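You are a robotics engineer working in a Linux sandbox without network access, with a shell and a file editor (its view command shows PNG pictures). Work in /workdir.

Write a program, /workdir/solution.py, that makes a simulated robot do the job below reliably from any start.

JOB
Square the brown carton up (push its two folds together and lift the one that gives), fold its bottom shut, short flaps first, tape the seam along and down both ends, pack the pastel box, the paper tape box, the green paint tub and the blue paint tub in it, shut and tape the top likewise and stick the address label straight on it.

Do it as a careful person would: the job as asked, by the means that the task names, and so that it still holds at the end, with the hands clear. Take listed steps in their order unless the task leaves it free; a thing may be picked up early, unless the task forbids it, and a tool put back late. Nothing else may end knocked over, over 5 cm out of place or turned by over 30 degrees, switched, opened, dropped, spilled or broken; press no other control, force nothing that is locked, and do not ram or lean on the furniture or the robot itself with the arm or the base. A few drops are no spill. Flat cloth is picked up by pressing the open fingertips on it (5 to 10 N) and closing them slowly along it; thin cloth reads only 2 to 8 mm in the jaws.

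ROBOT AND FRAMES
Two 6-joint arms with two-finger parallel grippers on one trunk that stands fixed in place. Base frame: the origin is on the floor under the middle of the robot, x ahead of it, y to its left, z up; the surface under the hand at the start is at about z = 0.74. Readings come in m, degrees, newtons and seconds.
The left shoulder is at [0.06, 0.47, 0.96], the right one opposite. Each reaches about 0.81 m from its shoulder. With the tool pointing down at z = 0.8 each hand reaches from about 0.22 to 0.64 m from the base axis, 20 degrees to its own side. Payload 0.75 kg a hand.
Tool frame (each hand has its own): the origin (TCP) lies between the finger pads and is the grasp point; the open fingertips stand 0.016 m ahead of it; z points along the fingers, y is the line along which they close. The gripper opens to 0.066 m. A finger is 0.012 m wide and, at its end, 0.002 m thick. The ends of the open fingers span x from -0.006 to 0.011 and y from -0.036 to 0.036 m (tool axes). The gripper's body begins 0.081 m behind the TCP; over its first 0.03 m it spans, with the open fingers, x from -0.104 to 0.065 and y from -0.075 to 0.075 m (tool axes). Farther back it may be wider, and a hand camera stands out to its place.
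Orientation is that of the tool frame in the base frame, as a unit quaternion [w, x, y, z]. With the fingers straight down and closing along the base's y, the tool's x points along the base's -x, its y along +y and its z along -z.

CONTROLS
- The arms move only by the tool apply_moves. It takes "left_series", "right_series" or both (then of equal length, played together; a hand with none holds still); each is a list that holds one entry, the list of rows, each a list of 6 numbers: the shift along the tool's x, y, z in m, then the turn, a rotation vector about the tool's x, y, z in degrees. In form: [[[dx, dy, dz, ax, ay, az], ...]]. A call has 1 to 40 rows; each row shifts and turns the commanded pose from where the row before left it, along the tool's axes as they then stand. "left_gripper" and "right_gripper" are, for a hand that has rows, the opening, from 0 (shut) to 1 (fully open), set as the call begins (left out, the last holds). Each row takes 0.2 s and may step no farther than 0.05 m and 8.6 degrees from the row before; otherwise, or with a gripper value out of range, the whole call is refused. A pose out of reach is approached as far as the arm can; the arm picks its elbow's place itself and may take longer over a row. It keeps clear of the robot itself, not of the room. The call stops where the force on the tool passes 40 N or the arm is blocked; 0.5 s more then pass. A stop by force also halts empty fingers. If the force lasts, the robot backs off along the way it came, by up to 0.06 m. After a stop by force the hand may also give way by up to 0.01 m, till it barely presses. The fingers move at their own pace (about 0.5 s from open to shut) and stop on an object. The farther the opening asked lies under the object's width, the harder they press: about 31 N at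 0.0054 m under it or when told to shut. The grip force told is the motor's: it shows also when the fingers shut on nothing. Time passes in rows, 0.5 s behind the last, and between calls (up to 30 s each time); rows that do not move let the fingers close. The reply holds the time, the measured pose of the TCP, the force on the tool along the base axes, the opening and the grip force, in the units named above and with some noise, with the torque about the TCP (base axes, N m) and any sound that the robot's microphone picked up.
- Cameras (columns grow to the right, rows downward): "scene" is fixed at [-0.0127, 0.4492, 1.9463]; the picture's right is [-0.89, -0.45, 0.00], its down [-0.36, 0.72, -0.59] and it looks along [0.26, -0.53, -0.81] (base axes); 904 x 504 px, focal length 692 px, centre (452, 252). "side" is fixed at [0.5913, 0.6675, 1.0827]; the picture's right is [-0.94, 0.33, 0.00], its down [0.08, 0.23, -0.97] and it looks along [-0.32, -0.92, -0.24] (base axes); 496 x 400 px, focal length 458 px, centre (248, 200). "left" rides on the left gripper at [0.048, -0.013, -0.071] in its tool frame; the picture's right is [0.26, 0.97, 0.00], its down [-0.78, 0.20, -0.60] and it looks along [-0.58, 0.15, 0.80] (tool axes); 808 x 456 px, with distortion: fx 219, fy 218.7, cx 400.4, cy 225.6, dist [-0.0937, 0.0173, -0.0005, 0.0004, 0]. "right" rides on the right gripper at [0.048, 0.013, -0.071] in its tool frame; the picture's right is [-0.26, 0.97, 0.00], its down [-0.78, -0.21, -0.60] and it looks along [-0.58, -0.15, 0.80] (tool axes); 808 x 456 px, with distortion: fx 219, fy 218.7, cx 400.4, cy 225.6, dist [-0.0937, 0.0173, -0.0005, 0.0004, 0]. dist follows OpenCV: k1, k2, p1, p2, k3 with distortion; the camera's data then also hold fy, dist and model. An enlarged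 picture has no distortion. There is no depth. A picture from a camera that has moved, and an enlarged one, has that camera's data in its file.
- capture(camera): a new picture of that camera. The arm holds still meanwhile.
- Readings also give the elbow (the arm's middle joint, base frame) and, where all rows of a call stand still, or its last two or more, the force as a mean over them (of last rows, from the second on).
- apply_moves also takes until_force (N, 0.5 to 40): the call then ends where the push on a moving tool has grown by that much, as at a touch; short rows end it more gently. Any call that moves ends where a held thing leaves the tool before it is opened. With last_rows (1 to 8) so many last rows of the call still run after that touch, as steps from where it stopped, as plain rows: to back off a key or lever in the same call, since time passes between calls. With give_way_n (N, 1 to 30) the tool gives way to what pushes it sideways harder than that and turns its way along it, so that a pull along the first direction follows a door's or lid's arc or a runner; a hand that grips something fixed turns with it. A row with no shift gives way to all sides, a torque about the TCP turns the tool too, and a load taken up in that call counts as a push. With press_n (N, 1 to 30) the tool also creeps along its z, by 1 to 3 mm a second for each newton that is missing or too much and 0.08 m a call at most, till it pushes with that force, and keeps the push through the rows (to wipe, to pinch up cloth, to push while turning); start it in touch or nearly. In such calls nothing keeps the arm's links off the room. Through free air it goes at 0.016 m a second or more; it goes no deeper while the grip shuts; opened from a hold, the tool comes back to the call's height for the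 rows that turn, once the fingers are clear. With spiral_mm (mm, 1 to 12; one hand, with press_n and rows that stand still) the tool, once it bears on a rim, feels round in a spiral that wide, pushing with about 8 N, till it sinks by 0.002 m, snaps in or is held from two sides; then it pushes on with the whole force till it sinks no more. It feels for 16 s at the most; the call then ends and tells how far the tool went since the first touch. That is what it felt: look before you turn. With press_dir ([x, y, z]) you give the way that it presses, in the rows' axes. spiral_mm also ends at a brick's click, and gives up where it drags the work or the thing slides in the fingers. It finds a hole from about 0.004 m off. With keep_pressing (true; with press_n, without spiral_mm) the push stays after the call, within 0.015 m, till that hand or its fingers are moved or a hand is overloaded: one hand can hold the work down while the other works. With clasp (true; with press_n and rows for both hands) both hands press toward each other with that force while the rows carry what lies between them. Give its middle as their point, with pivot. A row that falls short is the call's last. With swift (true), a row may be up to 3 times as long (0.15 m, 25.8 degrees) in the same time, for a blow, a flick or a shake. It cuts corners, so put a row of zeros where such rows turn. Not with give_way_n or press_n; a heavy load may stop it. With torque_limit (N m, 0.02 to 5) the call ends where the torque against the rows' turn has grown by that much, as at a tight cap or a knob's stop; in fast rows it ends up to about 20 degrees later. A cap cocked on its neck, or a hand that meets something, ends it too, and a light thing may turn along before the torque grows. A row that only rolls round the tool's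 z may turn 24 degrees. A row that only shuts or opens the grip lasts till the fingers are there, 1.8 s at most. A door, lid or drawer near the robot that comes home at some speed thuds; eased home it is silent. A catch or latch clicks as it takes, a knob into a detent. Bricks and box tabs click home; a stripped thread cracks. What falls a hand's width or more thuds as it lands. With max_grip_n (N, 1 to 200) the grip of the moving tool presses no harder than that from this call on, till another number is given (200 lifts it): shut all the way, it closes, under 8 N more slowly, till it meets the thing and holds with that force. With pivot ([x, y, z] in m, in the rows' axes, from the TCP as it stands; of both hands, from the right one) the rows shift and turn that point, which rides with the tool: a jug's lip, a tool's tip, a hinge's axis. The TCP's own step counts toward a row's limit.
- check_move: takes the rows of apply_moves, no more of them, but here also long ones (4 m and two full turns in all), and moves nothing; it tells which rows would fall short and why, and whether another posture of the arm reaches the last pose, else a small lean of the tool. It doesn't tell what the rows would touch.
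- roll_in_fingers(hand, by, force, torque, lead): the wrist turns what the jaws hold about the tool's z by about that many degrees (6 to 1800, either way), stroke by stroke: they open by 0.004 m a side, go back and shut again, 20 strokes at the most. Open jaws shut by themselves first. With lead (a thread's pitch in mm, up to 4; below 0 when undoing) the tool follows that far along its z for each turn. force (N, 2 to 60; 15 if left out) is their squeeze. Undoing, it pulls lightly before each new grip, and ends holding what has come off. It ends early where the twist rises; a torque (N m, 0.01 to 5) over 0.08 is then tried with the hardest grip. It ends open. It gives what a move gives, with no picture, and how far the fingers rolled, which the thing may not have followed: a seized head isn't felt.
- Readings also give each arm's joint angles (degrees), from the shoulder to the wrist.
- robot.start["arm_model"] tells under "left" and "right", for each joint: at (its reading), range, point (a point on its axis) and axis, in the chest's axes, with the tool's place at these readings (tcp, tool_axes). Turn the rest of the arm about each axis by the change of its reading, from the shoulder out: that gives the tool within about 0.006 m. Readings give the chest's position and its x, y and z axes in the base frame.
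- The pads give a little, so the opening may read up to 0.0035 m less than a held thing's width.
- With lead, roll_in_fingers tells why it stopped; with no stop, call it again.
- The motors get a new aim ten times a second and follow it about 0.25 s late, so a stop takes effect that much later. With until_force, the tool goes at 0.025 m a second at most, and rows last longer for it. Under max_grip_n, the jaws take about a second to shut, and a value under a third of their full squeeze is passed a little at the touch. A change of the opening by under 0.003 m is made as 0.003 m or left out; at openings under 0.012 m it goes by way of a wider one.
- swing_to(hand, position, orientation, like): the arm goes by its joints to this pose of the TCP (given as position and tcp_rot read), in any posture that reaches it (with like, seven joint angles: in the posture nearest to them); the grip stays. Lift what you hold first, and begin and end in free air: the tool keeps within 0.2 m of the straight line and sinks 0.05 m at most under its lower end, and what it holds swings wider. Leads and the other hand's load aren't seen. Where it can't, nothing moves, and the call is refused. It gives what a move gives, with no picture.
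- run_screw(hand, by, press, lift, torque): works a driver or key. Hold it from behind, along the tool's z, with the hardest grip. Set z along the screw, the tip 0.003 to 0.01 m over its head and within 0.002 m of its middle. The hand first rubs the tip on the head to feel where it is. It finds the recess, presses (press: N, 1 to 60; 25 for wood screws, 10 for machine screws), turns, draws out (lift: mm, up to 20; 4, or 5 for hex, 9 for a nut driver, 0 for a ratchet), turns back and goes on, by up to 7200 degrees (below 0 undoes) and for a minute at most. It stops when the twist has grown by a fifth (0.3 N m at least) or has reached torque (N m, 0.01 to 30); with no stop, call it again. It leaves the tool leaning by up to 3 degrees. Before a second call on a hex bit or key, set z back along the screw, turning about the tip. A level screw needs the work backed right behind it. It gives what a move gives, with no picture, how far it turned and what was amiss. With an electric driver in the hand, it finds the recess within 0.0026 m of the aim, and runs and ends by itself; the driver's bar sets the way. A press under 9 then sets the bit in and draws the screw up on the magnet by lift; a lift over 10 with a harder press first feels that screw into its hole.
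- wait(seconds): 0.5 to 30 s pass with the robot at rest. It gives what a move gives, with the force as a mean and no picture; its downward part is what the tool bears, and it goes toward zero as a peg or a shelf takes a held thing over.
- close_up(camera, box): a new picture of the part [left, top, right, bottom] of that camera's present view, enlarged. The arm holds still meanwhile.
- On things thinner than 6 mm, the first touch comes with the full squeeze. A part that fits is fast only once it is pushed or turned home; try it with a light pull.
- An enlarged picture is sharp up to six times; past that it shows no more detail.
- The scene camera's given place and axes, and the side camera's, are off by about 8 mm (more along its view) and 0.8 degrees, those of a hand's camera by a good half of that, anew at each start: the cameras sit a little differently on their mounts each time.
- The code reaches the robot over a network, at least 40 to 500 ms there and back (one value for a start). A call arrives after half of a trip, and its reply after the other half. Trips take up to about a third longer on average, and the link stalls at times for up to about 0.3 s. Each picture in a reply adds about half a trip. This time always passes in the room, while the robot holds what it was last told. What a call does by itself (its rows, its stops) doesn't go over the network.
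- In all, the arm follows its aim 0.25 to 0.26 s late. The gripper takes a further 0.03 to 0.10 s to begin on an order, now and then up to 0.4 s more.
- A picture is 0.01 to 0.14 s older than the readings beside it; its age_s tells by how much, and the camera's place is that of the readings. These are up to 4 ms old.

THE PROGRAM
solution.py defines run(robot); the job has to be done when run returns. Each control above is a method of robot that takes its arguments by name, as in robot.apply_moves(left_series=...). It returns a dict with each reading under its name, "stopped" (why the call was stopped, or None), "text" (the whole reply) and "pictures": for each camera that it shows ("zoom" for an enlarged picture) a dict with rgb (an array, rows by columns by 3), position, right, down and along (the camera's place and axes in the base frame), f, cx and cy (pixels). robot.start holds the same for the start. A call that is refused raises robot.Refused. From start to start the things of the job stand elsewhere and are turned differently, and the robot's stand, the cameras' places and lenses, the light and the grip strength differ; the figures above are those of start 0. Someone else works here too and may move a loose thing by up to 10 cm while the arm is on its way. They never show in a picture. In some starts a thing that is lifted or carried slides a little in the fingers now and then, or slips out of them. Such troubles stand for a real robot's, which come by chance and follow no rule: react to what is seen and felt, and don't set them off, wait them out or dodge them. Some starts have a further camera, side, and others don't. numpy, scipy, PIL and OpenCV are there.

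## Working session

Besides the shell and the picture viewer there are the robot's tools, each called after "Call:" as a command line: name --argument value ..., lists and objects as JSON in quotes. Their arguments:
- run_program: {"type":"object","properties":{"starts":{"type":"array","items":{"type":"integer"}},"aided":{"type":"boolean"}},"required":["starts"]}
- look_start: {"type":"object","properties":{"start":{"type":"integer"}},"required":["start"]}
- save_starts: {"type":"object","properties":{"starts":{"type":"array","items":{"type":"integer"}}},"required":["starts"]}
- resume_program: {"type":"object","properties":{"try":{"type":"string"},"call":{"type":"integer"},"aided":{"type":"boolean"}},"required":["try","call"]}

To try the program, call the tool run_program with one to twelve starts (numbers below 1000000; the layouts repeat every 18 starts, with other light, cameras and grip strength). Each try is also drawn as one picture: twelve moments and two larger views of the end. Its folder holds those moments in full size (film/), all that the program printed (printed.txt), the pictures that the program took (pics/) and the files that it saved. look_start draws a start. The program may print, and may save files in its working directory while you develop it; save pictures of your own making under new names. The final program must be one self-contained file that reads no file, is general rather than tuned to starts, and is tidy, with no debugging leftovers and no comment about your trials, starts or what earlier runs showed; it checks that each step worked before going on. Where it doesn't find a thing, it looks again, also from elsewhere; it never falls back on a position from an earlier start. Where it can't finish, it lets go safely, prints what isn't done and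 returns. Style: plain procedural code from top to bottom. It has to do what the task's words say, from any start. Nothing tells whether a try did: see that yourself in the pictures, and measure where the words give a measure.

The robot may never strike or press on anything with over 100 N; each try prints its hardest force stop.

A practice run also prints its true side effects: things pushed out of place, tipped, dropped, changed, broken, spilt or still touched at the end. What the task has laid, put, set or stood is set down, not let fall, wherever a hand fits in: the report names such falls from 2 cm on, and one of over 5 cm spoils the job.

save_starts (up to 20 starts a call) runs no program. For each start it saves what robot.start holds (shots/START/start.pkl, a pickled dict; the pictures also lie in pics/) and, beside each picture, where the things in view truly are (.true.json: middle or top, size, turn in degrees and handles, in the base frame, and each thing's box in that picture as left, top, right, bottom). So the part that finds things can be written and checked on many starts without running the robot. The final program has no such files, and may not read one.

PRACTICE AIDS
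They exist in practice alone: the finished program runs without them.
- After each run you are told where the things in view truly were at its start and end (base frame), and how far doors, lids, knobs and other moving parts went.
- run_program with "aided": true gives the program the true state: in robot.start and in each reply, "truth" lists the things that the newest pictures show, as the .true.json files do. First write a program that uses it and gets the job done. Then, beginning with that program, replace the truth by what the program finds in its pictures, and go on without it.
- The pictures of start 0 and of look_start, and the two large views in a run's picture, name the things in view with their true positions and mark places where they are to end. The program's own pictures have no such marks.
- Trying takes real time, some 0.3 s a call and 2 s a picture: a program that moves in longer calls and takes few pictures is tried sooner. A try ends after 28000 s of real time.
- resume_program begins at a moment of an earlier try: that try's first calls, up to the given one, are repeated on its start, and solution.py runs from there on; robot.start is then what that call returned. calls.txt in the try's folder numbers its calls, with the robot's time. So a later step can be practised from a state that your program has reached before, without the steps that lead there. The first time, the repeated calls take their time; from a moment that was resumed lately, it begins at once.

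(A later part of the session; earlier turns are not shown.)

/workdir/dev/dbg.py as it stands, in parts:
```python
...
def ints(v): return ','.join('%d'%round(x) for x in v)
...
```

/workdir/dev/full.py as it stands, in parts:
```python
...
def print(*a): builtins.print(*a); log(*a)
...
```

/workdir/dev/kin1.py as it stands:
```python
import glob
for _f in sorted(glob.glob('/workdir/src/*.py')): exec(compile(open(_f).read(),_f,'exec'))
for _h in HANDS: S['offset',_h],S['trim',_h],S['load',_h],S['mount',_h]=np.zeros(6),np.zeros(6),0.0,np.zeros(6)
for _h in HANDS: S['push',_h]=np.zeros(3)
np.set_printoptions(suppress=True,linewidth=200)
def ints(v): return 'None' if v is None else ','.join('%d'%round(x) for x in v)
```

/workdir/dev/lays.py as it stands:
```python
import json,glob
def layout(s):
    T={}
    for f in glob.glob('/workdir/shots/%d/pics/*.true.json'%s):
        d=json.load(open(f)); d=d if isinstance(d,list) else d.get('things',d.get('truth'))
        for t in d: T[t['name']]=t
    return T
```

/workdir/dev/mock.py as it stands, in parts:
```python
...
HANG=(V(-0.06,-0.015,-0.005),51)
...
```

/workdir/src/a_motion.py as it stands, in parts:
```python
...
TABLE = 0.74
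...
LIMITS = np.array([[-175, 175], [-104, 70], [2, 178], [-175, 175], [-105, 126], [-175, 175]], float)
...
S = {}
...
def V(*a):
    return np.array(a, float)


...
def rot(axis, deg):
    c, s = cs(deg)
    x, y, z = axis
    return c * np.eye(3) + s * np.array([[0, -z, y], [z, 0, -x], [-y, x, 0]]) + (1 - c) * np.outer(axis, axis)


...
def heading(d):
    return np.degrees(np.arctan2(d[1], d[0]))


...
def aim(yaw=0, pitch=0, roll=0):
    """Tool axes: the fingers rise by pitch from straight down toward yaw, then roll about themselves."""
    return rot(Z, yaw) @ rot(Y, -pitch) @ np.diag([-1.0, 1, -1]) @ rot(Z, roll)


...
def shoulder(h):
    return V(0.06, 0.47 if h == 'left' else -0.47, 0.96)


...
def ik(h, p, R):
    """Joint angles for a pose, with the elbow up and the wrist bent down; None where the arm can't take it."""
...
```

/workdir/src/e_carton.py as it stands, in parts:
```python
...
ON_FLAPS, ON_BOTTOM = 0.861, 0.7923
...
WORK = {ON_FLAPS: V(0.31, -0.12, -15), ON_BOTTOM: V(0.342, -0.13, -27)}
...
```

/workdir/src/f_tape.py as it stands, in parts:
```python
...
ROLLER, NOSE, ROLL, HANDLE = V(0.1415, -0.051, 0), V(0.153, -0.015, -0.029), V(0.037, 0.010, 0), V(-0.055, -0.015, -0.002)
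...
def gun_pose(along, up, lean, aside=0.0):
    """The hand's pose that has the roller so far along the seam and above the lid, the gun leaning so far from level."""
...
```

Call:
run_program --starts '[20,31,21,32]' --aided true

```text
start 20: the program ran to its end; ended at 1140 s after 464 calls; force stops 0; side effects: kit paint green is still touched; kit paint blue is still touched; picture: runs/086_start20/film.png
truly, at the start (base frame, m): brown carton middle [0.469, -0.119, 0.742], turned -89.0 degrees; pastel box middle [0.483, 0.031, 0.75], turned -7.0 degrees; brown carton inside top [0.425, -0.12, 0.813], turned -89.0 degrees; paper tape box middle [0.33, 0.202, 0.755], turned -151.0 degrees; green paint tub middle [0.322, 0.088, 0.76], turned -79.0 degrees; blue paint tub middle [0.501, 0.202, 0.76], turned 74.0 degrees; address label middle [0.595, 0.095, 0.815], turned -61.0 degrees; brown carton left bottom flap middle [0.387, -0.09, 0.748], turned to 0.0 degrees (shut 90.0, open 0.0); brown carton front bottom flap middle [0.383, -0.12, 0.742], turned to 0.0 degrees (shut 90.0, open 0.0); brown carton back bottom flap middle [0.385, -0.26, 0.751], turned to 0.0 degrees (shut 90.0, open 0.0); brown carton left wall middle [0.469, -0.089, 0.748], turned to 2.0 degrees (shut 90.0, open 0.0); brown carton back wall middle [0.472, -0.259, 0.751], turned to 178.0 degrees (shut 90.0, open 0.0); brown carton left top flap middle [0.551, -0.088, 0.748], turned to 0.0 degrees (shut 90.0, open 0.0); brown carton front top flap middle [0.556, -0.118, 0.742], turned to 0.0 degrees (shut 90.0, open 0.0); green brush pen cap middle [0.317, 0.34, 0.768], turned -90.0 degrees; brown carton back top flap middle [0.558, -0.258, 0.751], turned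 to 0.0 degrees (shut 90.0, open 0.0)
truly, at the end (base frame, m): brown carton middle [0.314, -0.198, 0.792], turned 153.0 degrees; pastel box middle [0.403, -0.146, 0.757], turned -111.0 degrees; brown carton inside top [0.347, -0.134, 0.748], turned 153.0 degrees; paper tape box middle [0.348, -0.118, 0.759], turned 63.0 degrees; green paint tub middle [0.023, -0.075, 0.853], turned -113.0 degrees; blue paint tub middle [0.104, -0.073, 0.853], turned 15.0 degrees; address label middle [0.595, 0.095, 0.815], turned -61.0 degrees; brown carton front top flap middle [0.302, -0.222, 0.867], turned to -47.1 degrees (shut 90.0, open 0.0); green brush pen cap middle [0.317, 0.34, 0.768], turned -90.0 degrees; orange brush pen cap middle [0.317, 0.38, 0.768], turned -90.0 degrees; pink brush pen cap middle [0.317, 0.42, 0.768], turned -90.0 degrees; brown carton left top flap middle [0.434, -0.179, 0.875], turned to 1.1 degrees (shut 90.0, open 0.0); blue brush pen cap middle [0.317, 0.46, 0.768], turned -90.0 degrees; red brush pen cap middle [0.317, 0.5, 0.768], turned -90.0 degrees; cap board middle [0.317, 0.46, 0.751], turned -90.0 degrees; pen deck middle [0.407, 0.46, 0.756], turned -90.0 degrees
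truly, parts that move: brown carton left bottom flap turns from 90 (shut) to 0 (open) degrees: 0 at the start, 0 to 152.2 on the way, 89.9 at the end; brown carton front bottom flap turns from 90 (shut) to 0 (open) degrees: 0 at the start, -0.5 to 90.3 on the way, 90.1 at the end; brown carton back bottom flap turns from 90 (shut) to 0 (open) degrees: 0 at the start, 0 to 90.3 on the way, 90.2 at the end; brown carton left wall turns from 90 (shut) to 0 (open) degrees: 2 at the start, 2 to 133.7 on the way, 87.6 at the end; brown carton back wall turns from 90 (shut) to 0 (open) degrees: 178 at the start, 46.3 to 178 on the way, 92.4 at the end; brown carton left top flap turns from 90 (shut) to 0 (open) degrees: 0 at the start, 0 to 1.8 on the way, 1.1 at the end; brown carton front top flap turns from 90 (shut) to 0 (open) degrees: 0 at the start, -81 to 0.8 on the way, -47.1 at the end; brown carton back top flap turns from 90 (shut) to 0 (open) degrees: 0 at the start, -80.7 to 3.3 on the way, -47.1 at the end
Stopped, as the green paint tub could not be packed. Not done: pack the goods; fold the top shut; tape the top; stick the label on.

start 31: the program ran to its end; ended at 102 s after 41 calls; force stops 0; side effects: none; picture: runs/086_start31/film.png
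truly, at the start (base frame, m): brown carton middle [0.323, -0.182, 0.742], turned -77.0 degrees; pastel box middle [0.363, 0.009, 0.75], turned 17.0 degrees; brown carton inside top [0.28, -0.192, 0.813], turned -77.0 degrees; paper tape box middle [0.458, 0.198, 0.755], turned 148.0 degrees; green paint tub middle [0.315, 0.113, 0.76], turned 87.0 degrees; blue paint tub middle [0.24, 0.151, 0.76], turned 20.0 degrees; address label middle [0.488, 0.072, 0.815], turned -109.0 degrees; brown carton left top flap middle [0.396, -0.134, 0.748], turned to 0.0 degrees (shut 90.0, open 0.0); brown carton left wall middle [0.316, -0.153, 0.748], turned to 2.0 degrees (shut 90.0, open 0.0); brown carton front top flap middle [0.407, -0.162, 0.742], turned to 0.0 degrees (shut 90.0, open 0.0); brown carton back wall middle [0.355, -0.318, 0.751], turned to 178.0 degrees (shut 90.0, open 0.0); brown carton back top flap middle [0.439, -0.298, 0.751], turned to 0.0 degrees (shut 90.0, open 0.0); label feeder middle [0.524, 0.06, 0.777], turned -109.0 degrees; brown carton left bottom flap middle [0.236, -0.172, 0.748], turned to 0.0 degrees (shut 90.0, open 0.0); brown carton front bottom flap middle [0.239, -0.202, 0.742], turned to 0.0 degrees (shut 90.0, open 0.0); brown carton back bottom flap middle [0.271, -0.338, 0.751], turned to 0.0 degrees (shut 90.0, open 0.0)
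truly, at the end (base frame, m): brown carton middle [0.323, -0.182, 0.742], turned -77.0 degrees; pastel box middle [0.363, 0.009, 0.75], turned 17.0 degrees; brown carton inside top [0.28, -0.192, 0.813], turned -77.0 degrees; paper tape box middle [0.458, 0.198, 0.755], turned 148.0 degrees; green paint tub middle [0.315, 0.113, 0.76], turned 87.0 degrees; blue paint tub middle [0.24, 0.151, 0.76], turned 20.0 degrees; address label middle [0.488, 0.072, 0.815], turned -109.0 degrees; pink brush pen cap middle [0.217, 0.37, 0.768], turned -90.0 degrees; orange brush pen cap middle [0.217, 0.33, 0.768], turned -90.0 degrees; blue brush pen cap middle [0.217, 0.41, 0.768], turned -90.0 degrees; pen deck middle [0.307, 0.41, 0.756], turned -90.0 degrees; brown carton back bottom flap middle [0.271, -0.338, 0.751], turned to 0.0 degrees (shut 90.0, open 0.0); green brush pen cap middle [0.217, 0.29, 0.768], turned -90.0 degrees; red brush pen cap middle [0.217, 0.45, 0.768], turned -90.0 degrees; brown carton back wall middle [0.355, -0.318, 0.751], turned to 178.0 degrees (shut 90.0, open 0.0); deck rest middle [0.307, 0.41, 0.746], turned -90.0 degrees
truly, parts that move: brown carton left top flap turns from 90 (shut) to 0 (open) degrees: 0 at the start, 0 to 0 on the way, 0 at the end; brown carton left wall turns from 90 (shut) to 0 (open) degrees: 2 at the start, 2 to 2 on the way, 2 at the end; brown carton front top flap turns from 90 (shut) to 0 (open) degrees: 0 at the start, 0 to 0 on the way, 0 at the end; brown carton back wall turns from 90 (shut) to 0 (open) degrees: 178 at the start, 178 to 178 on the way, 178 at the end; brown carton back top flap turns from 90 (shut) to 0 (open) degrees: 0 at the start, 0 to 0 on the way, 0 at the end; brown carton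 left bottom flap turns from 90 (shut) to 0 (open) degrees: 0 at the start, 0 to 0 on the way, 0 at the end; brown carton front bottom flap turns from 90 (shut) to 0 (open) degrees: 0 at the start, 0 to 0 on the way, 0 at the end; brown carton back bottom flap turns from 90 (shut) to 0 (open) degrees: 0 at the start, 0 to 0 on the way, 0 at the end
Stopped, as the right arm cannot reach [ 0.31  -0.503  0.987]. Not done: set the goods aside; square the carton up; stand it bottom up; fold the bottom shut; tape the bottom; turn the carton over; open its top wide; pack the goods; fold the top shut; tape the top; stick the label on.

start 21: the program ran to its end; ended at 100 s after 43 calls; force stops 0; side effects: none; picture: runs/086_start21/film.png
truly, at the start (base frame, m): brown carton middle [0.339, -0.139, 0.742], turned -68.0 degrees; pastel box middle [0.381, 0.078, 0.75], turned -14.0 degrees; brown carton inside top [0.298, -0.156, 0.813], turned -68.0 degrees; paper tape box middle [0.41, 0.193, 0.755], turned -52.0 degrees; green paint tub middle [0.268, 0.078, 0.76], turned -71.0 degrees; blue paint tub middle [0.26, 0.147, 0.76], turned 3.0 degrees; address label middle [0.533, 0.21, 0.815], turned -113.0 degrees; brown carton left top flap middle [0.404, -0.079, 0.748], turned to 0.0 degrees (shut 90.0, open 0.0); green brush pen cap middle [0.267, 0.34, 0.768], turned -90.0 degrees; label feeder middle [0.568, 0.195, 0.777], turned -113.0 degrees; brown carton left bottom flap middle [0.252, -0.142, 0.748], turned to 0.0 degrees (shut 90.0, open 0.0); brown carton left wall middle [0.328, -0.111, 0.748], turned to 2.0 degrees (shut 90.0, open 0.0); brown carton front bottom flap middle [0.259, -0.171, 0.742], turned to 0.0 degrees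 (shut 90.0, open 0.0); brown carton front top flap middle [0.419, -0.106, 0.742], turned to 0.0 degrees (shut 90.0, open 0.0); orange brush pen cap middle [0.267, 0.38, 0.768], turned -90.0 degrees; pillar knob middle [0.472, 0.35, 0.765], turned -90.0 degrees
truly, at the end (base frame, m): brown carton middle [0.339, -0.139, 0.742], turned -68.0 degrees; pastel box middle [0.381, 0.078, 0.75], turned -14.0 degrees; brown carton inside top [0.298, -0.156, 0.813], turned -68.0 degrees; paper tape box middle [0.41, 0.193, 0.755], turned -52.0 degrees; green paint tub middle [0.268, 0.078, 0.76], turned -71.0 degrees; blue paint tub middle [0.26, 0.147, 0.76], turned 3.0 degrees; address label middle [0.533, 0.21, 0.815], turned -113.0 degrees; green brush pen cap middle [0.267, 0.34, 0.768], turned -90.0 degrees; orange brush pen cap middle [0.267, 0.38, 0.768], turned -90.0 degrees; pink brush pen cap middle [0.267, 0.42, 0.768], turned -90.0 degrees; blue brush pen cap middle [0.267, 0.46, 0.768], turned -90.0 degrees; brown carton back bottom flap middle [0.313, -0.301, 0.751], turned to 0.0 degrees (shut 90.0, open 0.0); pen deck middle [0.357, 0.46, 0.756], turned -90.0 degrees; red brush pen cap middle [0.267, 0.5, 0.768], turned -90.0 degrees; cap board middle [0.267, 0.46, 0.751], turned -90.0 degrees; brown carton back wall middle [0.392, -0.268, 0.751], turned to 178.0 degrees (shut 90.0, open 0.0)
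truly, parts that move: brown carton left top flap turns from 90 (shut) to 0 (open) degrees: 0 at the start, 0 to 0 on the way, 0 at the end; brown carton left bottom flap turns from 90 (shut) to 0 (open) degrees: 0 at the start, 0 to 0 on the way, 0 at the end; brown carton left wall turns from 90 (shut) to 0 (open) degrees: 2 at the start, 2 to 2 on the way, 2 at the end; brown carton front bottom flap turns from 90 (shut) to 0 (open) degrees: 0 at the start, 0 to 0 on the way, 0 at the end; brown carton front top flap turns from 90 (shut) to 0 (open) degrees: 0 at the start, 0 to 0 on the way, 0 at the end; brown carton back bottom flap turns from 90 (shut) to 0 (open) degrees: 0 at the start, 0 to 0 on the way, 0 at the end; brown carton back wall turns from 90 (shut) to 0 (open) degrees: 178 at the start, 178 to 178 on the way, 178 at the end; brown carton back top flap turns from 90 (shut) to 0 (open) degrees: 0 at the start, 0 to 0 on the way, 0 at the end
Stopped, as the right arm cannot reach [ 0.374 -0.448  0.987]. Not done: set the goods aside; square the carton up; stand it bottom up; fold the bottom shut; tape the bottom; turn the carton over; open its top wide; pack the goods; fold the top shut; tape the top; stick the label on.

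start 32: the program ran to its end; ended at 1309 s after 428 calls; force stops 0; side effects: kit paint green is still touched; kit paint blue is still touched; kit pastels is still touched; kit tapes is still touched; picture: runs/086_start32/film.png
truly, at the start (base frame, m): brown carton middle [0.399, -0.245, 0.742], turned -69.0 degrees; pastel box middle [0.447, -0.04, 0.75], turned -4.0 degrees; brown carton inside top [0.358, -0.261, 0.813], turned -69.0 degrees; paper tape box middle [0.452, 0.068, 0.755], turned 23.0 degrees; green paint tub middle [0.359, 0.058, 0.76], turned 4.0 degrees; blue paint tub middle [0.311, 0.165, 0.76], turned 135.0 degrees; address label middle [0.563, 0.05, 0.815], turned -96.0 degrees; brown carton left wall middle [0.388, -0.217, 0.748], turned to 2.0 degrees (shut 90.0, open 0.0); brown carton left bottom flap middle [0.311, -0.247, 0.748], turned to 0.0 degrees (shut 90.0, open 0.0); brown carton front bottom flap middle [0.319, -0.277, 0.742], turned to 0.0 degrees (shut 90.0, open 0.0); brown carton left top flap middle [0.465, -0.187, 0.748], turned to 0.0 degrees (shut 90.0, open 0.0); brown carton front top flap middle [0.48, -0.214, 0.742], turned to 0.0 degrees (shut 90.0, open 0.0); brown carton back wall middle [0.45, -0.375, 0.751], turned to 178.0 degrees (shut 90.0, open 0.0); brown carton back bottom flap middle [0.37, -0.407, 0.751], turned to 0.0 degrees (shut 90.0, open 0.0); brown carton back top flap middle [0.531, -0.344, 0.751], turned to 0.0 degrees (shut 90.0, open 0.0); green brush pen cap middle [0.317, 0.24, 0.768], turned -90.0 degrees
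truly, at the end (base frame, m): brown carton middle [0.298, -0.193, 0.861], turned -15.0 degrees; pastel box middle [0.024, 0.041, 0.843], turned 89.0 degrees; brown carton inside top [0.316, -0.124, 0.906], turned -15.0 degrees; paper tape box middle [0.101, 0.037, 0.848], turned 90.0 degrees; green paint tub middle [0.02, -0.076, 0.853], turned -47.0 degrees; blue paint tub middle [0.097, -0.077, 0.853], turned 98.0 degrees; address label middle [0.563, 0.05, 0.815], turned -96.0 degrees; brown carton front bottom flap middle [0.307, -0.158, 0.912], turned to 90.4 degrees (shut 90.0, open 0.0); brown carton right bottom flap middle [0.384, -0.14, 0.908], turned to 90.4 degrees (shut 90.0, open 0.0); blue brush pen cap middle [0.317, 0.36, 0.768], turned -90.0 degrees; pink brush pen cap middle [0.317, 0.32, 0.768], turned -90.0 degrees; red brush pen cap middle [0.317, 0.4, 0.768], turned -90.0 degrees; orange brush pen cap middle [0.317, 0.28, 0.768], turned -90.0 degrees; purple brush pen cap middle [0.317, 0.44, 0.768], turned -90.0 degrees; brown carton left bottom flap middle [0.255, -0.109, 0.905], turned to 95.2 degrees (shut 90.0, open 0.0); green brush pen cap middle [0.317, 0.24, 0.768], turned -90.0 degrees
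truly, parts that move: brown carton left wall turns from 90 (shut) to 0 (open) degrees: 2 at the start, 2 to 133.5 on the way, 87.4 at the end; brown carton left bottom flap turns from 90 (shut) to 0 (open) degrees: 0 at the start, 0 to 159.8 on the way, 95.2 at the end; brown carton front bottom flap turns from 90 (shut) to 0 (open) degrees: 0 at the start, -0.2 to 90.5 on the way, 90.4 at the end; brown carton left top flap turns from 90 (shut) to 0 (open) degrees: 0 at the start, 0 to 1.5 on the way, 1.3 at the end; brown carton front top flap turns from 90 (shut) to 0 (open) degrees: 0 at the start, -1 to 0.2 on the way, 0.2 at the end; brown carton back wall turns from 90 (shut) to 0 (open) degrees: 178 at the start, 46.5 to 178 on the way, 92.6 at the end; brown carton back bottom flap turns from 90 (shut) to 0 (open) degrees: 0 at the start, 0 to 90.4 on the way, 90.3 at the end; brown carton back top flap turns from 90 (shut) to 0 (open) degrees: 0 at the start, 0 to 3.3 on the way, 0.2 at the end
Stopped, as the tape did not take. Not done: tape the bottom; turn the carton over; open its top wide; pack the goods; fold the top shut; tape the top; stick the label on.
```

```bash
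cd /workdir; for R in runs/086_*; do echo "#### $R"; grep -v "^MARK\|see_carton.*->  *\[\|find_lying" $R/log.txt | cut -c1-170; done
```

```text
#### runs/086_start20
== 0 look the table over
== 1 set the goods aside
  39   match tape gun 0.44 446,-518,5 err -1,2,-2
  41   match tape gun 0.67 448,-516,9 err 1,4,2
  48   match green paint tub 0.52 318,92,0 err -4,4,0
  48   match blue paint tub 0.49 495,206,0 err -6,4,0
  99   match pastel box 0.21 479,35,353 err -4,4,0
== 2 square the carton up
 123   fit 0.95 466,-116 -89.0 1.9
 138   fit 0.58 327,-128 -90.1 2.1
       B pushed 329,-144,813 yaw -91 tilt 0 lw 82.5 | B l0 r? f0 b0 | T l0 r0 f? b0
 165   fit 0.67 326,-132 -90.0 82.6
 165   fit 0.68 326,-132 -90.0 82.6
 165   fit 0.68 326,-132 -90.0 82.6
 165   fit 0.68 326,-132 -90.0 82.6
       B  329,-144,813 yaw -91 tilt 0 lw 82.5 | B l0 r0 f? b0 | T l0 r0 f? b0
== 3 stand it bottom up
 183   fit 0.69 296,-141 -91.3 90.2 -3.0 3.9
       B  298,-144,859 yaw -92 tilt 88 lw 91.3 | B l0 r0 f0 b0 | T l0 r0 f? b?
== 4 fold the bottom shut
 193 >> apply_moves stopped in row 2 (left hand): the held thing left the tool; the commanded pose is now the measured o
       B short 302,-144,859 yaw -92 tilt 88 lw 90.5 | B l86 r88 f0 b0 | T l1 r1 f? b?
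 205   fit 0.68 300,-142 -91.5 90.5 -3.3 4.2
 217   fit 0.76 316,-121 -15.2 87.5 0.8 -2.6
 226 fold_long 0 -> True
       B long 318,-123,861 yaw -16 tilt 90 lw 88.0 | B l88 r88 f51 b51 | T l? r? f0 b1
 231   fit 0.72 315,-123 -15.2 88.5 54.1 54.1
       B  318,-123,861 yaw -16 tilt 90 lw 88.0 | B l88 r88 f51 b51 | T l1 r? f0 b?
== 5 tape the bottom
 233   match tape gun 0.68 448,-516,9 err 1,4,2
 240   fit 0.76 -57,-18 -0.0 53.2
 240 see_hang -> True
 243   fit 0.78 316,-123 -15.5 88.7 53.9 57.9
 267 >> apply_moves  heard: snap
 272 lay_tape -> [1, 12, 2]
       B taped 318,-123,861 yaw -15 tilt 90 lw 87.7 | B l90 r90 f90 b90 | T l? r? f? b1
       gun in tool 43,-17,49 tilt 91 [0.971, 1.303]
       T blue tape gun 451,-519,769 yaw 8.0 tilt 0 [0.74, 0.798]
 284   fit 0.59 315,-122 -14.8 88.2 85.3 86.9
       B  318,-122,861 yaw -15 tilt 90 lw 87.7 | B l90 r90 f90 b90 | T l1 r? f0 b1
== 6 turn the carton over
 306   fit 0.75 310,-126 -0.5 92.7 1.5 -4.2
       B  313,-128,792 yaw 179 tilt 90 lw 87.6 | B l? r90 f90 b90 | T l1 r1 f0 b1
== 7 open its top wide
 325   fit 0.71 341,-130 -27.0 93.0 -48.1 -48.3
       B  344,-133,792 yaw 153 tilt 90 lw 87.6 | B l? r90 f90 b? | T l1 r1 f-47 b-47
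== 8 pack the goods
       in box pastel box 62,14,17 yaw 5 tilt 0
 350   match paper tape box 0.22 101,35,90 err -3,-3,0
 350 !! find ['right', 'paper tape box', 0] False
       T paper tape box 104,38,848 yaw 90.0 tilt 0 [0.833, 0.863]
 360   match paper tape box 0.08 170,64,176 err 66,26,86
 363   match paper tape box 0.27 96,33,91 err -8,-5,1
       in box paper tape box 1,14,19 yaw 0 tilt 0
 382   match green paint tub 0.36 21,-77,0 err -2,-2,0
 385   match green paint tub 0.28 22,-80,0 err -1,-5,0
 386 !! grasp ['right', 'green paint tub'] False
       T green paint tub 23,-75,853 yaw -113.0 tilt 0 [0.833, 0.874]
 388   match green paint tub 0.16 14,-88,0 err -9,-13,0
 388 !! find ['right', 'green paint tub', 1] False
       T green paint tub 23,-75,853 yaw -113.0 tilt 0 [0.833, 0.874]
 398   match green paint tub 0.10 390,-127,0 err 367,-52,0
 401   match green paint tub 0.40 20,-78,0 err -3,-3,0
 404   match green paint tub 0.26 22,-80,0 err -1,-5,0
 405 !! grasp ['right', 'green paint tub'] False
       T green paint tub 23,-75,853 yaw -113.0 tilt 0 [0.833, 0.874]
 407   match green paint tub 0.25 22,-90,0 err -1,-15,0
 407 !! find ['right', 'green paint tub', 3] False
       T green paint tub 23,-75,853 yaw -113.0 tilt 0 [0.833, 0.874]
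 417   match green paint tub 0.07 387,-130,0 err 364,-55,0
 420   match green paint tub 0.48 21,-78,0 err -2,-3,0
 423   match green paint tub 0.26 20,-86,0 err -3,-11,0
 424 !! grasp ['right', 'green paint tub'] False
       T green paint tub 23,-75,853 yaw -113.0 tilt 0 [0.833, 0.874]
 426   match green paint tub 0.16 10,-83,0 err -13,-8,0
 426 !! find ['right', 'green paint tub', 5] False
       T green paint tub 23,-75,853 yaw -113.0 tilt 0 [0.833, 0.874]
 436   match green paint tub 0.05 390,-130,0 err 367,-55,0
 439   match green paint tub 0.25 21,-77,0 err -2,-2,0
 439 !! find ['right', 'green paint tub', 6] False
       T green paint tub 23,-75,853 yaw -113.0 tilt 0 [0.833, 0.874]
 449   match green paint tub 0.07 384,-130,0 err 361,-55,0
 452   match green paint tub 0.14 13,-88,0 err -10,-13,0
 452 !! find ['right', 'green paint tub', 7] False
       T green paint tub 23,-75,853 yaw -113.0 tilt 0 [0.833, 0.874]
 462   match green paint tub 0.10 390,-124,0 err 367,-49,0
Stopped, as the green paint tub could not be packed. Not done: pack the goods; fold the top shut; tape the top; stick the label on.
 464   label end 595,95,815 yaw -61.0 tilt 0 [0.814, 0.816] in tool -370,-148,229 on box 124,316,23 56 gap 65.90 lag 1,1,-2
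       T pastel box 403,-146,757 yaw -111.0 tilt 0 [0.747, 0.767]
       T paper tape box 348,-118,759 yaw 63.0 tilt 0 [0.744, 0.774]
       T green paint tub 23,-75,853 yaw -113.0 tilt 0 [0.833, 0.874]
       T blue paint tub 104,-73,853 yaw 15.0 tilt 0 [0.833, 0.874]
END call 464 t 1140
#### runs/086_start21
== 0 look the table over
  34   match flat carton 0.57 338,-142,-65 err -1,-3,3
== 1 set the goods aside
  40   match tape gun 0.47 438,-442,5 err -8,-1,0
Stopped, as the right arm cannot reach [ 0.374 -0.448  0.987]. Not done: set the goods aside; square the carton up; stand it bottom up; fold the bottom shut; tape the bot
END call 43 t 99
#### runs/086_start31
== 0 look the table over
  33   match flat carton 0.57 332,-196,-75 err 9,-14,2
== 1 set the goods aside
  39   match tape gun 0.54 374,-514,-10 err 0,1,-4
Stopped, as the right arm cannot reach [ 0.31  -0.503  0.987]. Not done: set the goods aside; square the carton up; stand it bottom up; fold the bottom shut; tape the bot
END call 41 t 102
#### runs/086_start32
== 0 look the table over
  33   match flat carton 0.53 398,-244,-70 err -1,1,-1
== 1 set the goods aside
  39   match tape gun 0.53 442,-546,10 err 3,5,-2
  41   match tape gun 0.63 445,-547,13 err 6,4,1
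  76 >> apply_moves stopped in row 5 (left hand): the held thing left the tool; the commanded pose is now the measured o
  81 !! grasp ['left', 'blue paint tub'] False
       T blue paint tub 311,166,760 yaw 137.0 tilt 0 [0.74, 0.781]
== 2 square the carton up
 140   fit 0.90 400,-240 -68.3 2.0
 158   match flat carton 0.60 320,-136,-85 err -2,1,2
 158   fit 0.67 322,-134 -85.9 1.7
       B pushed 322,-156,813 yaw -86 tilt 0 lw 83.3 | B l0 r? f? b0 | T l0 r0 f? b0
 185   fit 0.61 321,-144 -85.3 83.7
 185   fit 0.28 320,-142 -86.3 9.1
 185   fit 0.62 321,-144 -85.3 83.7
 185   fit 0.61 321,-144 -85.3 83.7
       B  322,-156,813 yaw -86 tilt 0 lw 83.3 | B l0 r0 f? b0 | T l0 r0 f? b0
== 3 stand it bottom up
 205   fit 0.67 297,-141 -83.6 87.8 -1.6 5.3
       B  296,-146,859 yaw -85 tilt 88 lw 88.3 | B l0 r0 f0 b0 | T l0 r0 f? b?
== 4 fold the bottom shut
 215 >> apply_moves stopped in row 3 (left hand): the held thing left the tool; the commanded pose is now the measured o
 220 >> apply_moves stopped in row 2 (left hand): the held thing left the tool; the commanded pose is now the measured o
       B short 301,-142,859 yaw -85 tilt 88 lw 90.1 | B l95 r88 f0 b0 | T l1 r-1 f? b?
 232   fit 0.61 303,-138 -84.3 90.6 -4.6 4.8
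 244   fit 0.74 316,-118 -15.9 86.8 1.7 -1.7
 254 fold_long 0 -> True
       B long 316,-122,861 yaw -16 tilt 90 lw 87.2 | B l95 r89 f53 b53 | T l? r? f0 b1
 259   fit 0.68 316,-118 -15.7 87.2 54.8 54.3
       B  316,-122,861 yaw -16 tilt 90 lw 87.2 | B l95 r89 f53 b53 | T l1 r? f0 b?
== 5 tape the bottom
 261   match tape gun 0.66 445,-546,14 err 6,5,2
 267   fit 0.79 -59,-16 -0.0 50.7
 267 see_hang -> True
 270   fit 0.67 316,-118 -15.9 87.8 55.4 46.0
 297 >> apply_moves  heard: snap
 302 lay_tape -> [1, 11, 2]
       B taped 316,-122,861 yaw -17 tilt 90 lw 87.3 | B l95 r90 f90 b90 | T l? r? f? b1
       gun in tool 47,-15,42 tilt 90 [0.974, 1.303]
       T blue tape gun 438,-551,769 yaw 13.0 tilt 0 [0.74, 0.798]
 314   fit 0.53 315,-119 -15.2 87.2 79.8 91.9
 316   match tape gun 0.66 443,-547,14 err 5,4,1
 322   fit 0.79 -61,-16 -0.0 51.1
 322 see_hang -> True
 325   fit 0.53 315,-120 -15.8 87.9 60.6 69.8
 350 >> apply_moves  heard: snap
 355 lay_tape -> [1, 10, 2]
       B taped 316,-122,861 yaw -16 tilt 90 lw 87.3 | B l95 r90 f90 b90 | T l? r? f? b1
       gun in tool 48,-17,46 tilt 91 [0.974, 1.304]
       T blue tape gun 439,-551,769 yaw 13.0 tilt 0 [0.74, 0.798]
 367   fit 0.52 314,-118 -15.2 87.4 79.0 89.5
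 369   match tape gun 0.66 444,-547,14 err 5,4,1
 376   fit 0.79 -61,-16 -0.0 51.5
 376 see_hang -> True
 379   fit 0.54 316,-119 -15.7 88.0 65.9 89.4
 390 >> apply_moves  heard: snap, rip
 410 >> apply_moves  heard: snap
 413 lay_tape -> [1, 11, 1]
       B taped 320,-124,861 yaw -15 tilt 90 lw 87.4 | B l95 r90 f90 b90 | T l? r? f? b0
       gun in tool 50,-15,51 tilt 91 [0.969, 1.3]
       T blue tape gun 447,-553,769 yaw 13.0 tilt 0 [0.74, 0.798]
 425   fit 0.54 319,-120 -14.2 87.3 79.7 90.6
Stopped, as the tape did not take. Not done: tape the bottom; turn the carton over; open its top wide; pack the goods; fold the top shut; tape the top; stick the label on
 428   label end 563,50,815 yaw -96.0 tilt 0 [0.814, 0.816] in tool -356,-199,235 on box 195,225,-46 8 gap 66.00 lag 0,1,1
       T pastel box 24,41,843 yaw 89.0 tilt 0 [0.833, 0.853]
       T paper tape box 101,37,848 yaw 90.0 tilt 0 [0.833, 0.863]
       T green paint tub 20,-76,853 yaw -47.0 tilt 0 [0.833, 0.874]
       T blue paint tub 97,-77,853 yaw 98.0 tilt 0 [0.833, 0.874]
END call 428 t 1308
```

```bash
cd /workdir
ls runs/086_start20/pics | grep right.png | tail -22 | tr '\n' ' '; ls runs/086_start32/*.png; python3 - <<'E'
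from PIL import Image
import glob
fs=sorted(glob.glob('/workdir/runs/086_start20/pics/*_right.png'))[-17:-5]
M=Image.new('RGB',(1600,1200))
for k,f in enumerate(fs[:8]): M.paste(Image.open(f).crop((200,0,600,300)),(k%4*400,k//4*300))
for k,f in enumerate(sorted(glob.glob('/workdir/runs/086_start32/fit*'))[:2]): M.paste(Image.open(f),(0,600+k*300))
M.save('/workdir/pics/a.png')
E
cat > dev/t26.py <<'E'
exec(open('/workdir/dev/mock.py').read())
from lays import layout
for s in range(18):
    t=layout(s).get('blue tape gun')
    if not t: print(s,'-'); continue
    x,y=t['centre'][:2]; yaw=t['yaw']; p=V(x,y,TABLE+0.029)+rot(Z,yaw)@HANDLE; L=LIMITS.copy(); LIMITS[5]=-190,190
    print(s,x,y,yaw,'rel %.0f'%(yaw-heading(p-shoulder('right'))),ints(ik('right',p,aim(yaw,10,180))),ints(ik('right',p+0.2*Z,aim(yaw,10,180)))); LIMITS[:]=L
S['level']=ON_FLAPS; S['seen','carton']=WORK[ON_FLAPS]; S['hang']=HANG
print(ints(ik('right',*gun_pose(0.13,0.06,100,-0.13))),ints(ik('right',*gun_pose(0.05,0.08,70,-0.12))))
E
python3 dev/t26.py
```

```text
272_right.png 275_right.png 282_right.png 328_right.png 351_right.png 371_right.png 376_right.png 379_right.png 398_right.png 411_right.png 414_right.png 431_right.png 434_right.png 437_right.png 450_right.png 453_right.png 456_right.png 469_right.png 472_right.png 475_right.png 488_right.png 501_right.png runs/086_start32/film.png
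runs/086_start32/fit_0314_c.png
runs/086_start32/fit_0325_c.png
runs/086_start32/fit_0367_c.png
runs/086_start32/fit_0379_c.png
runs/086_start32/fit_0425_c.png
0 -
1 -
2 -
3 -
4 0.406 -0.571 10.0 rel 33 -27,18,134,17,21,128 -27,-10,119,7,62,140
5 -
6 -
7 0.437 -0.494 4.0 rel 12 -9,18,134,7,19,161 -9,-9,119,3,60,166
8 -
9 -
10 -
11 -
12 -
13 -
14 -
15 0.402 -0.521 15.0 rel 30 -19,16,138,17,19,130 -19,-13,123,6,62,144
16 -
17 -
7,11,64,40,95,-57 40,-28,101,9,65,-43
```

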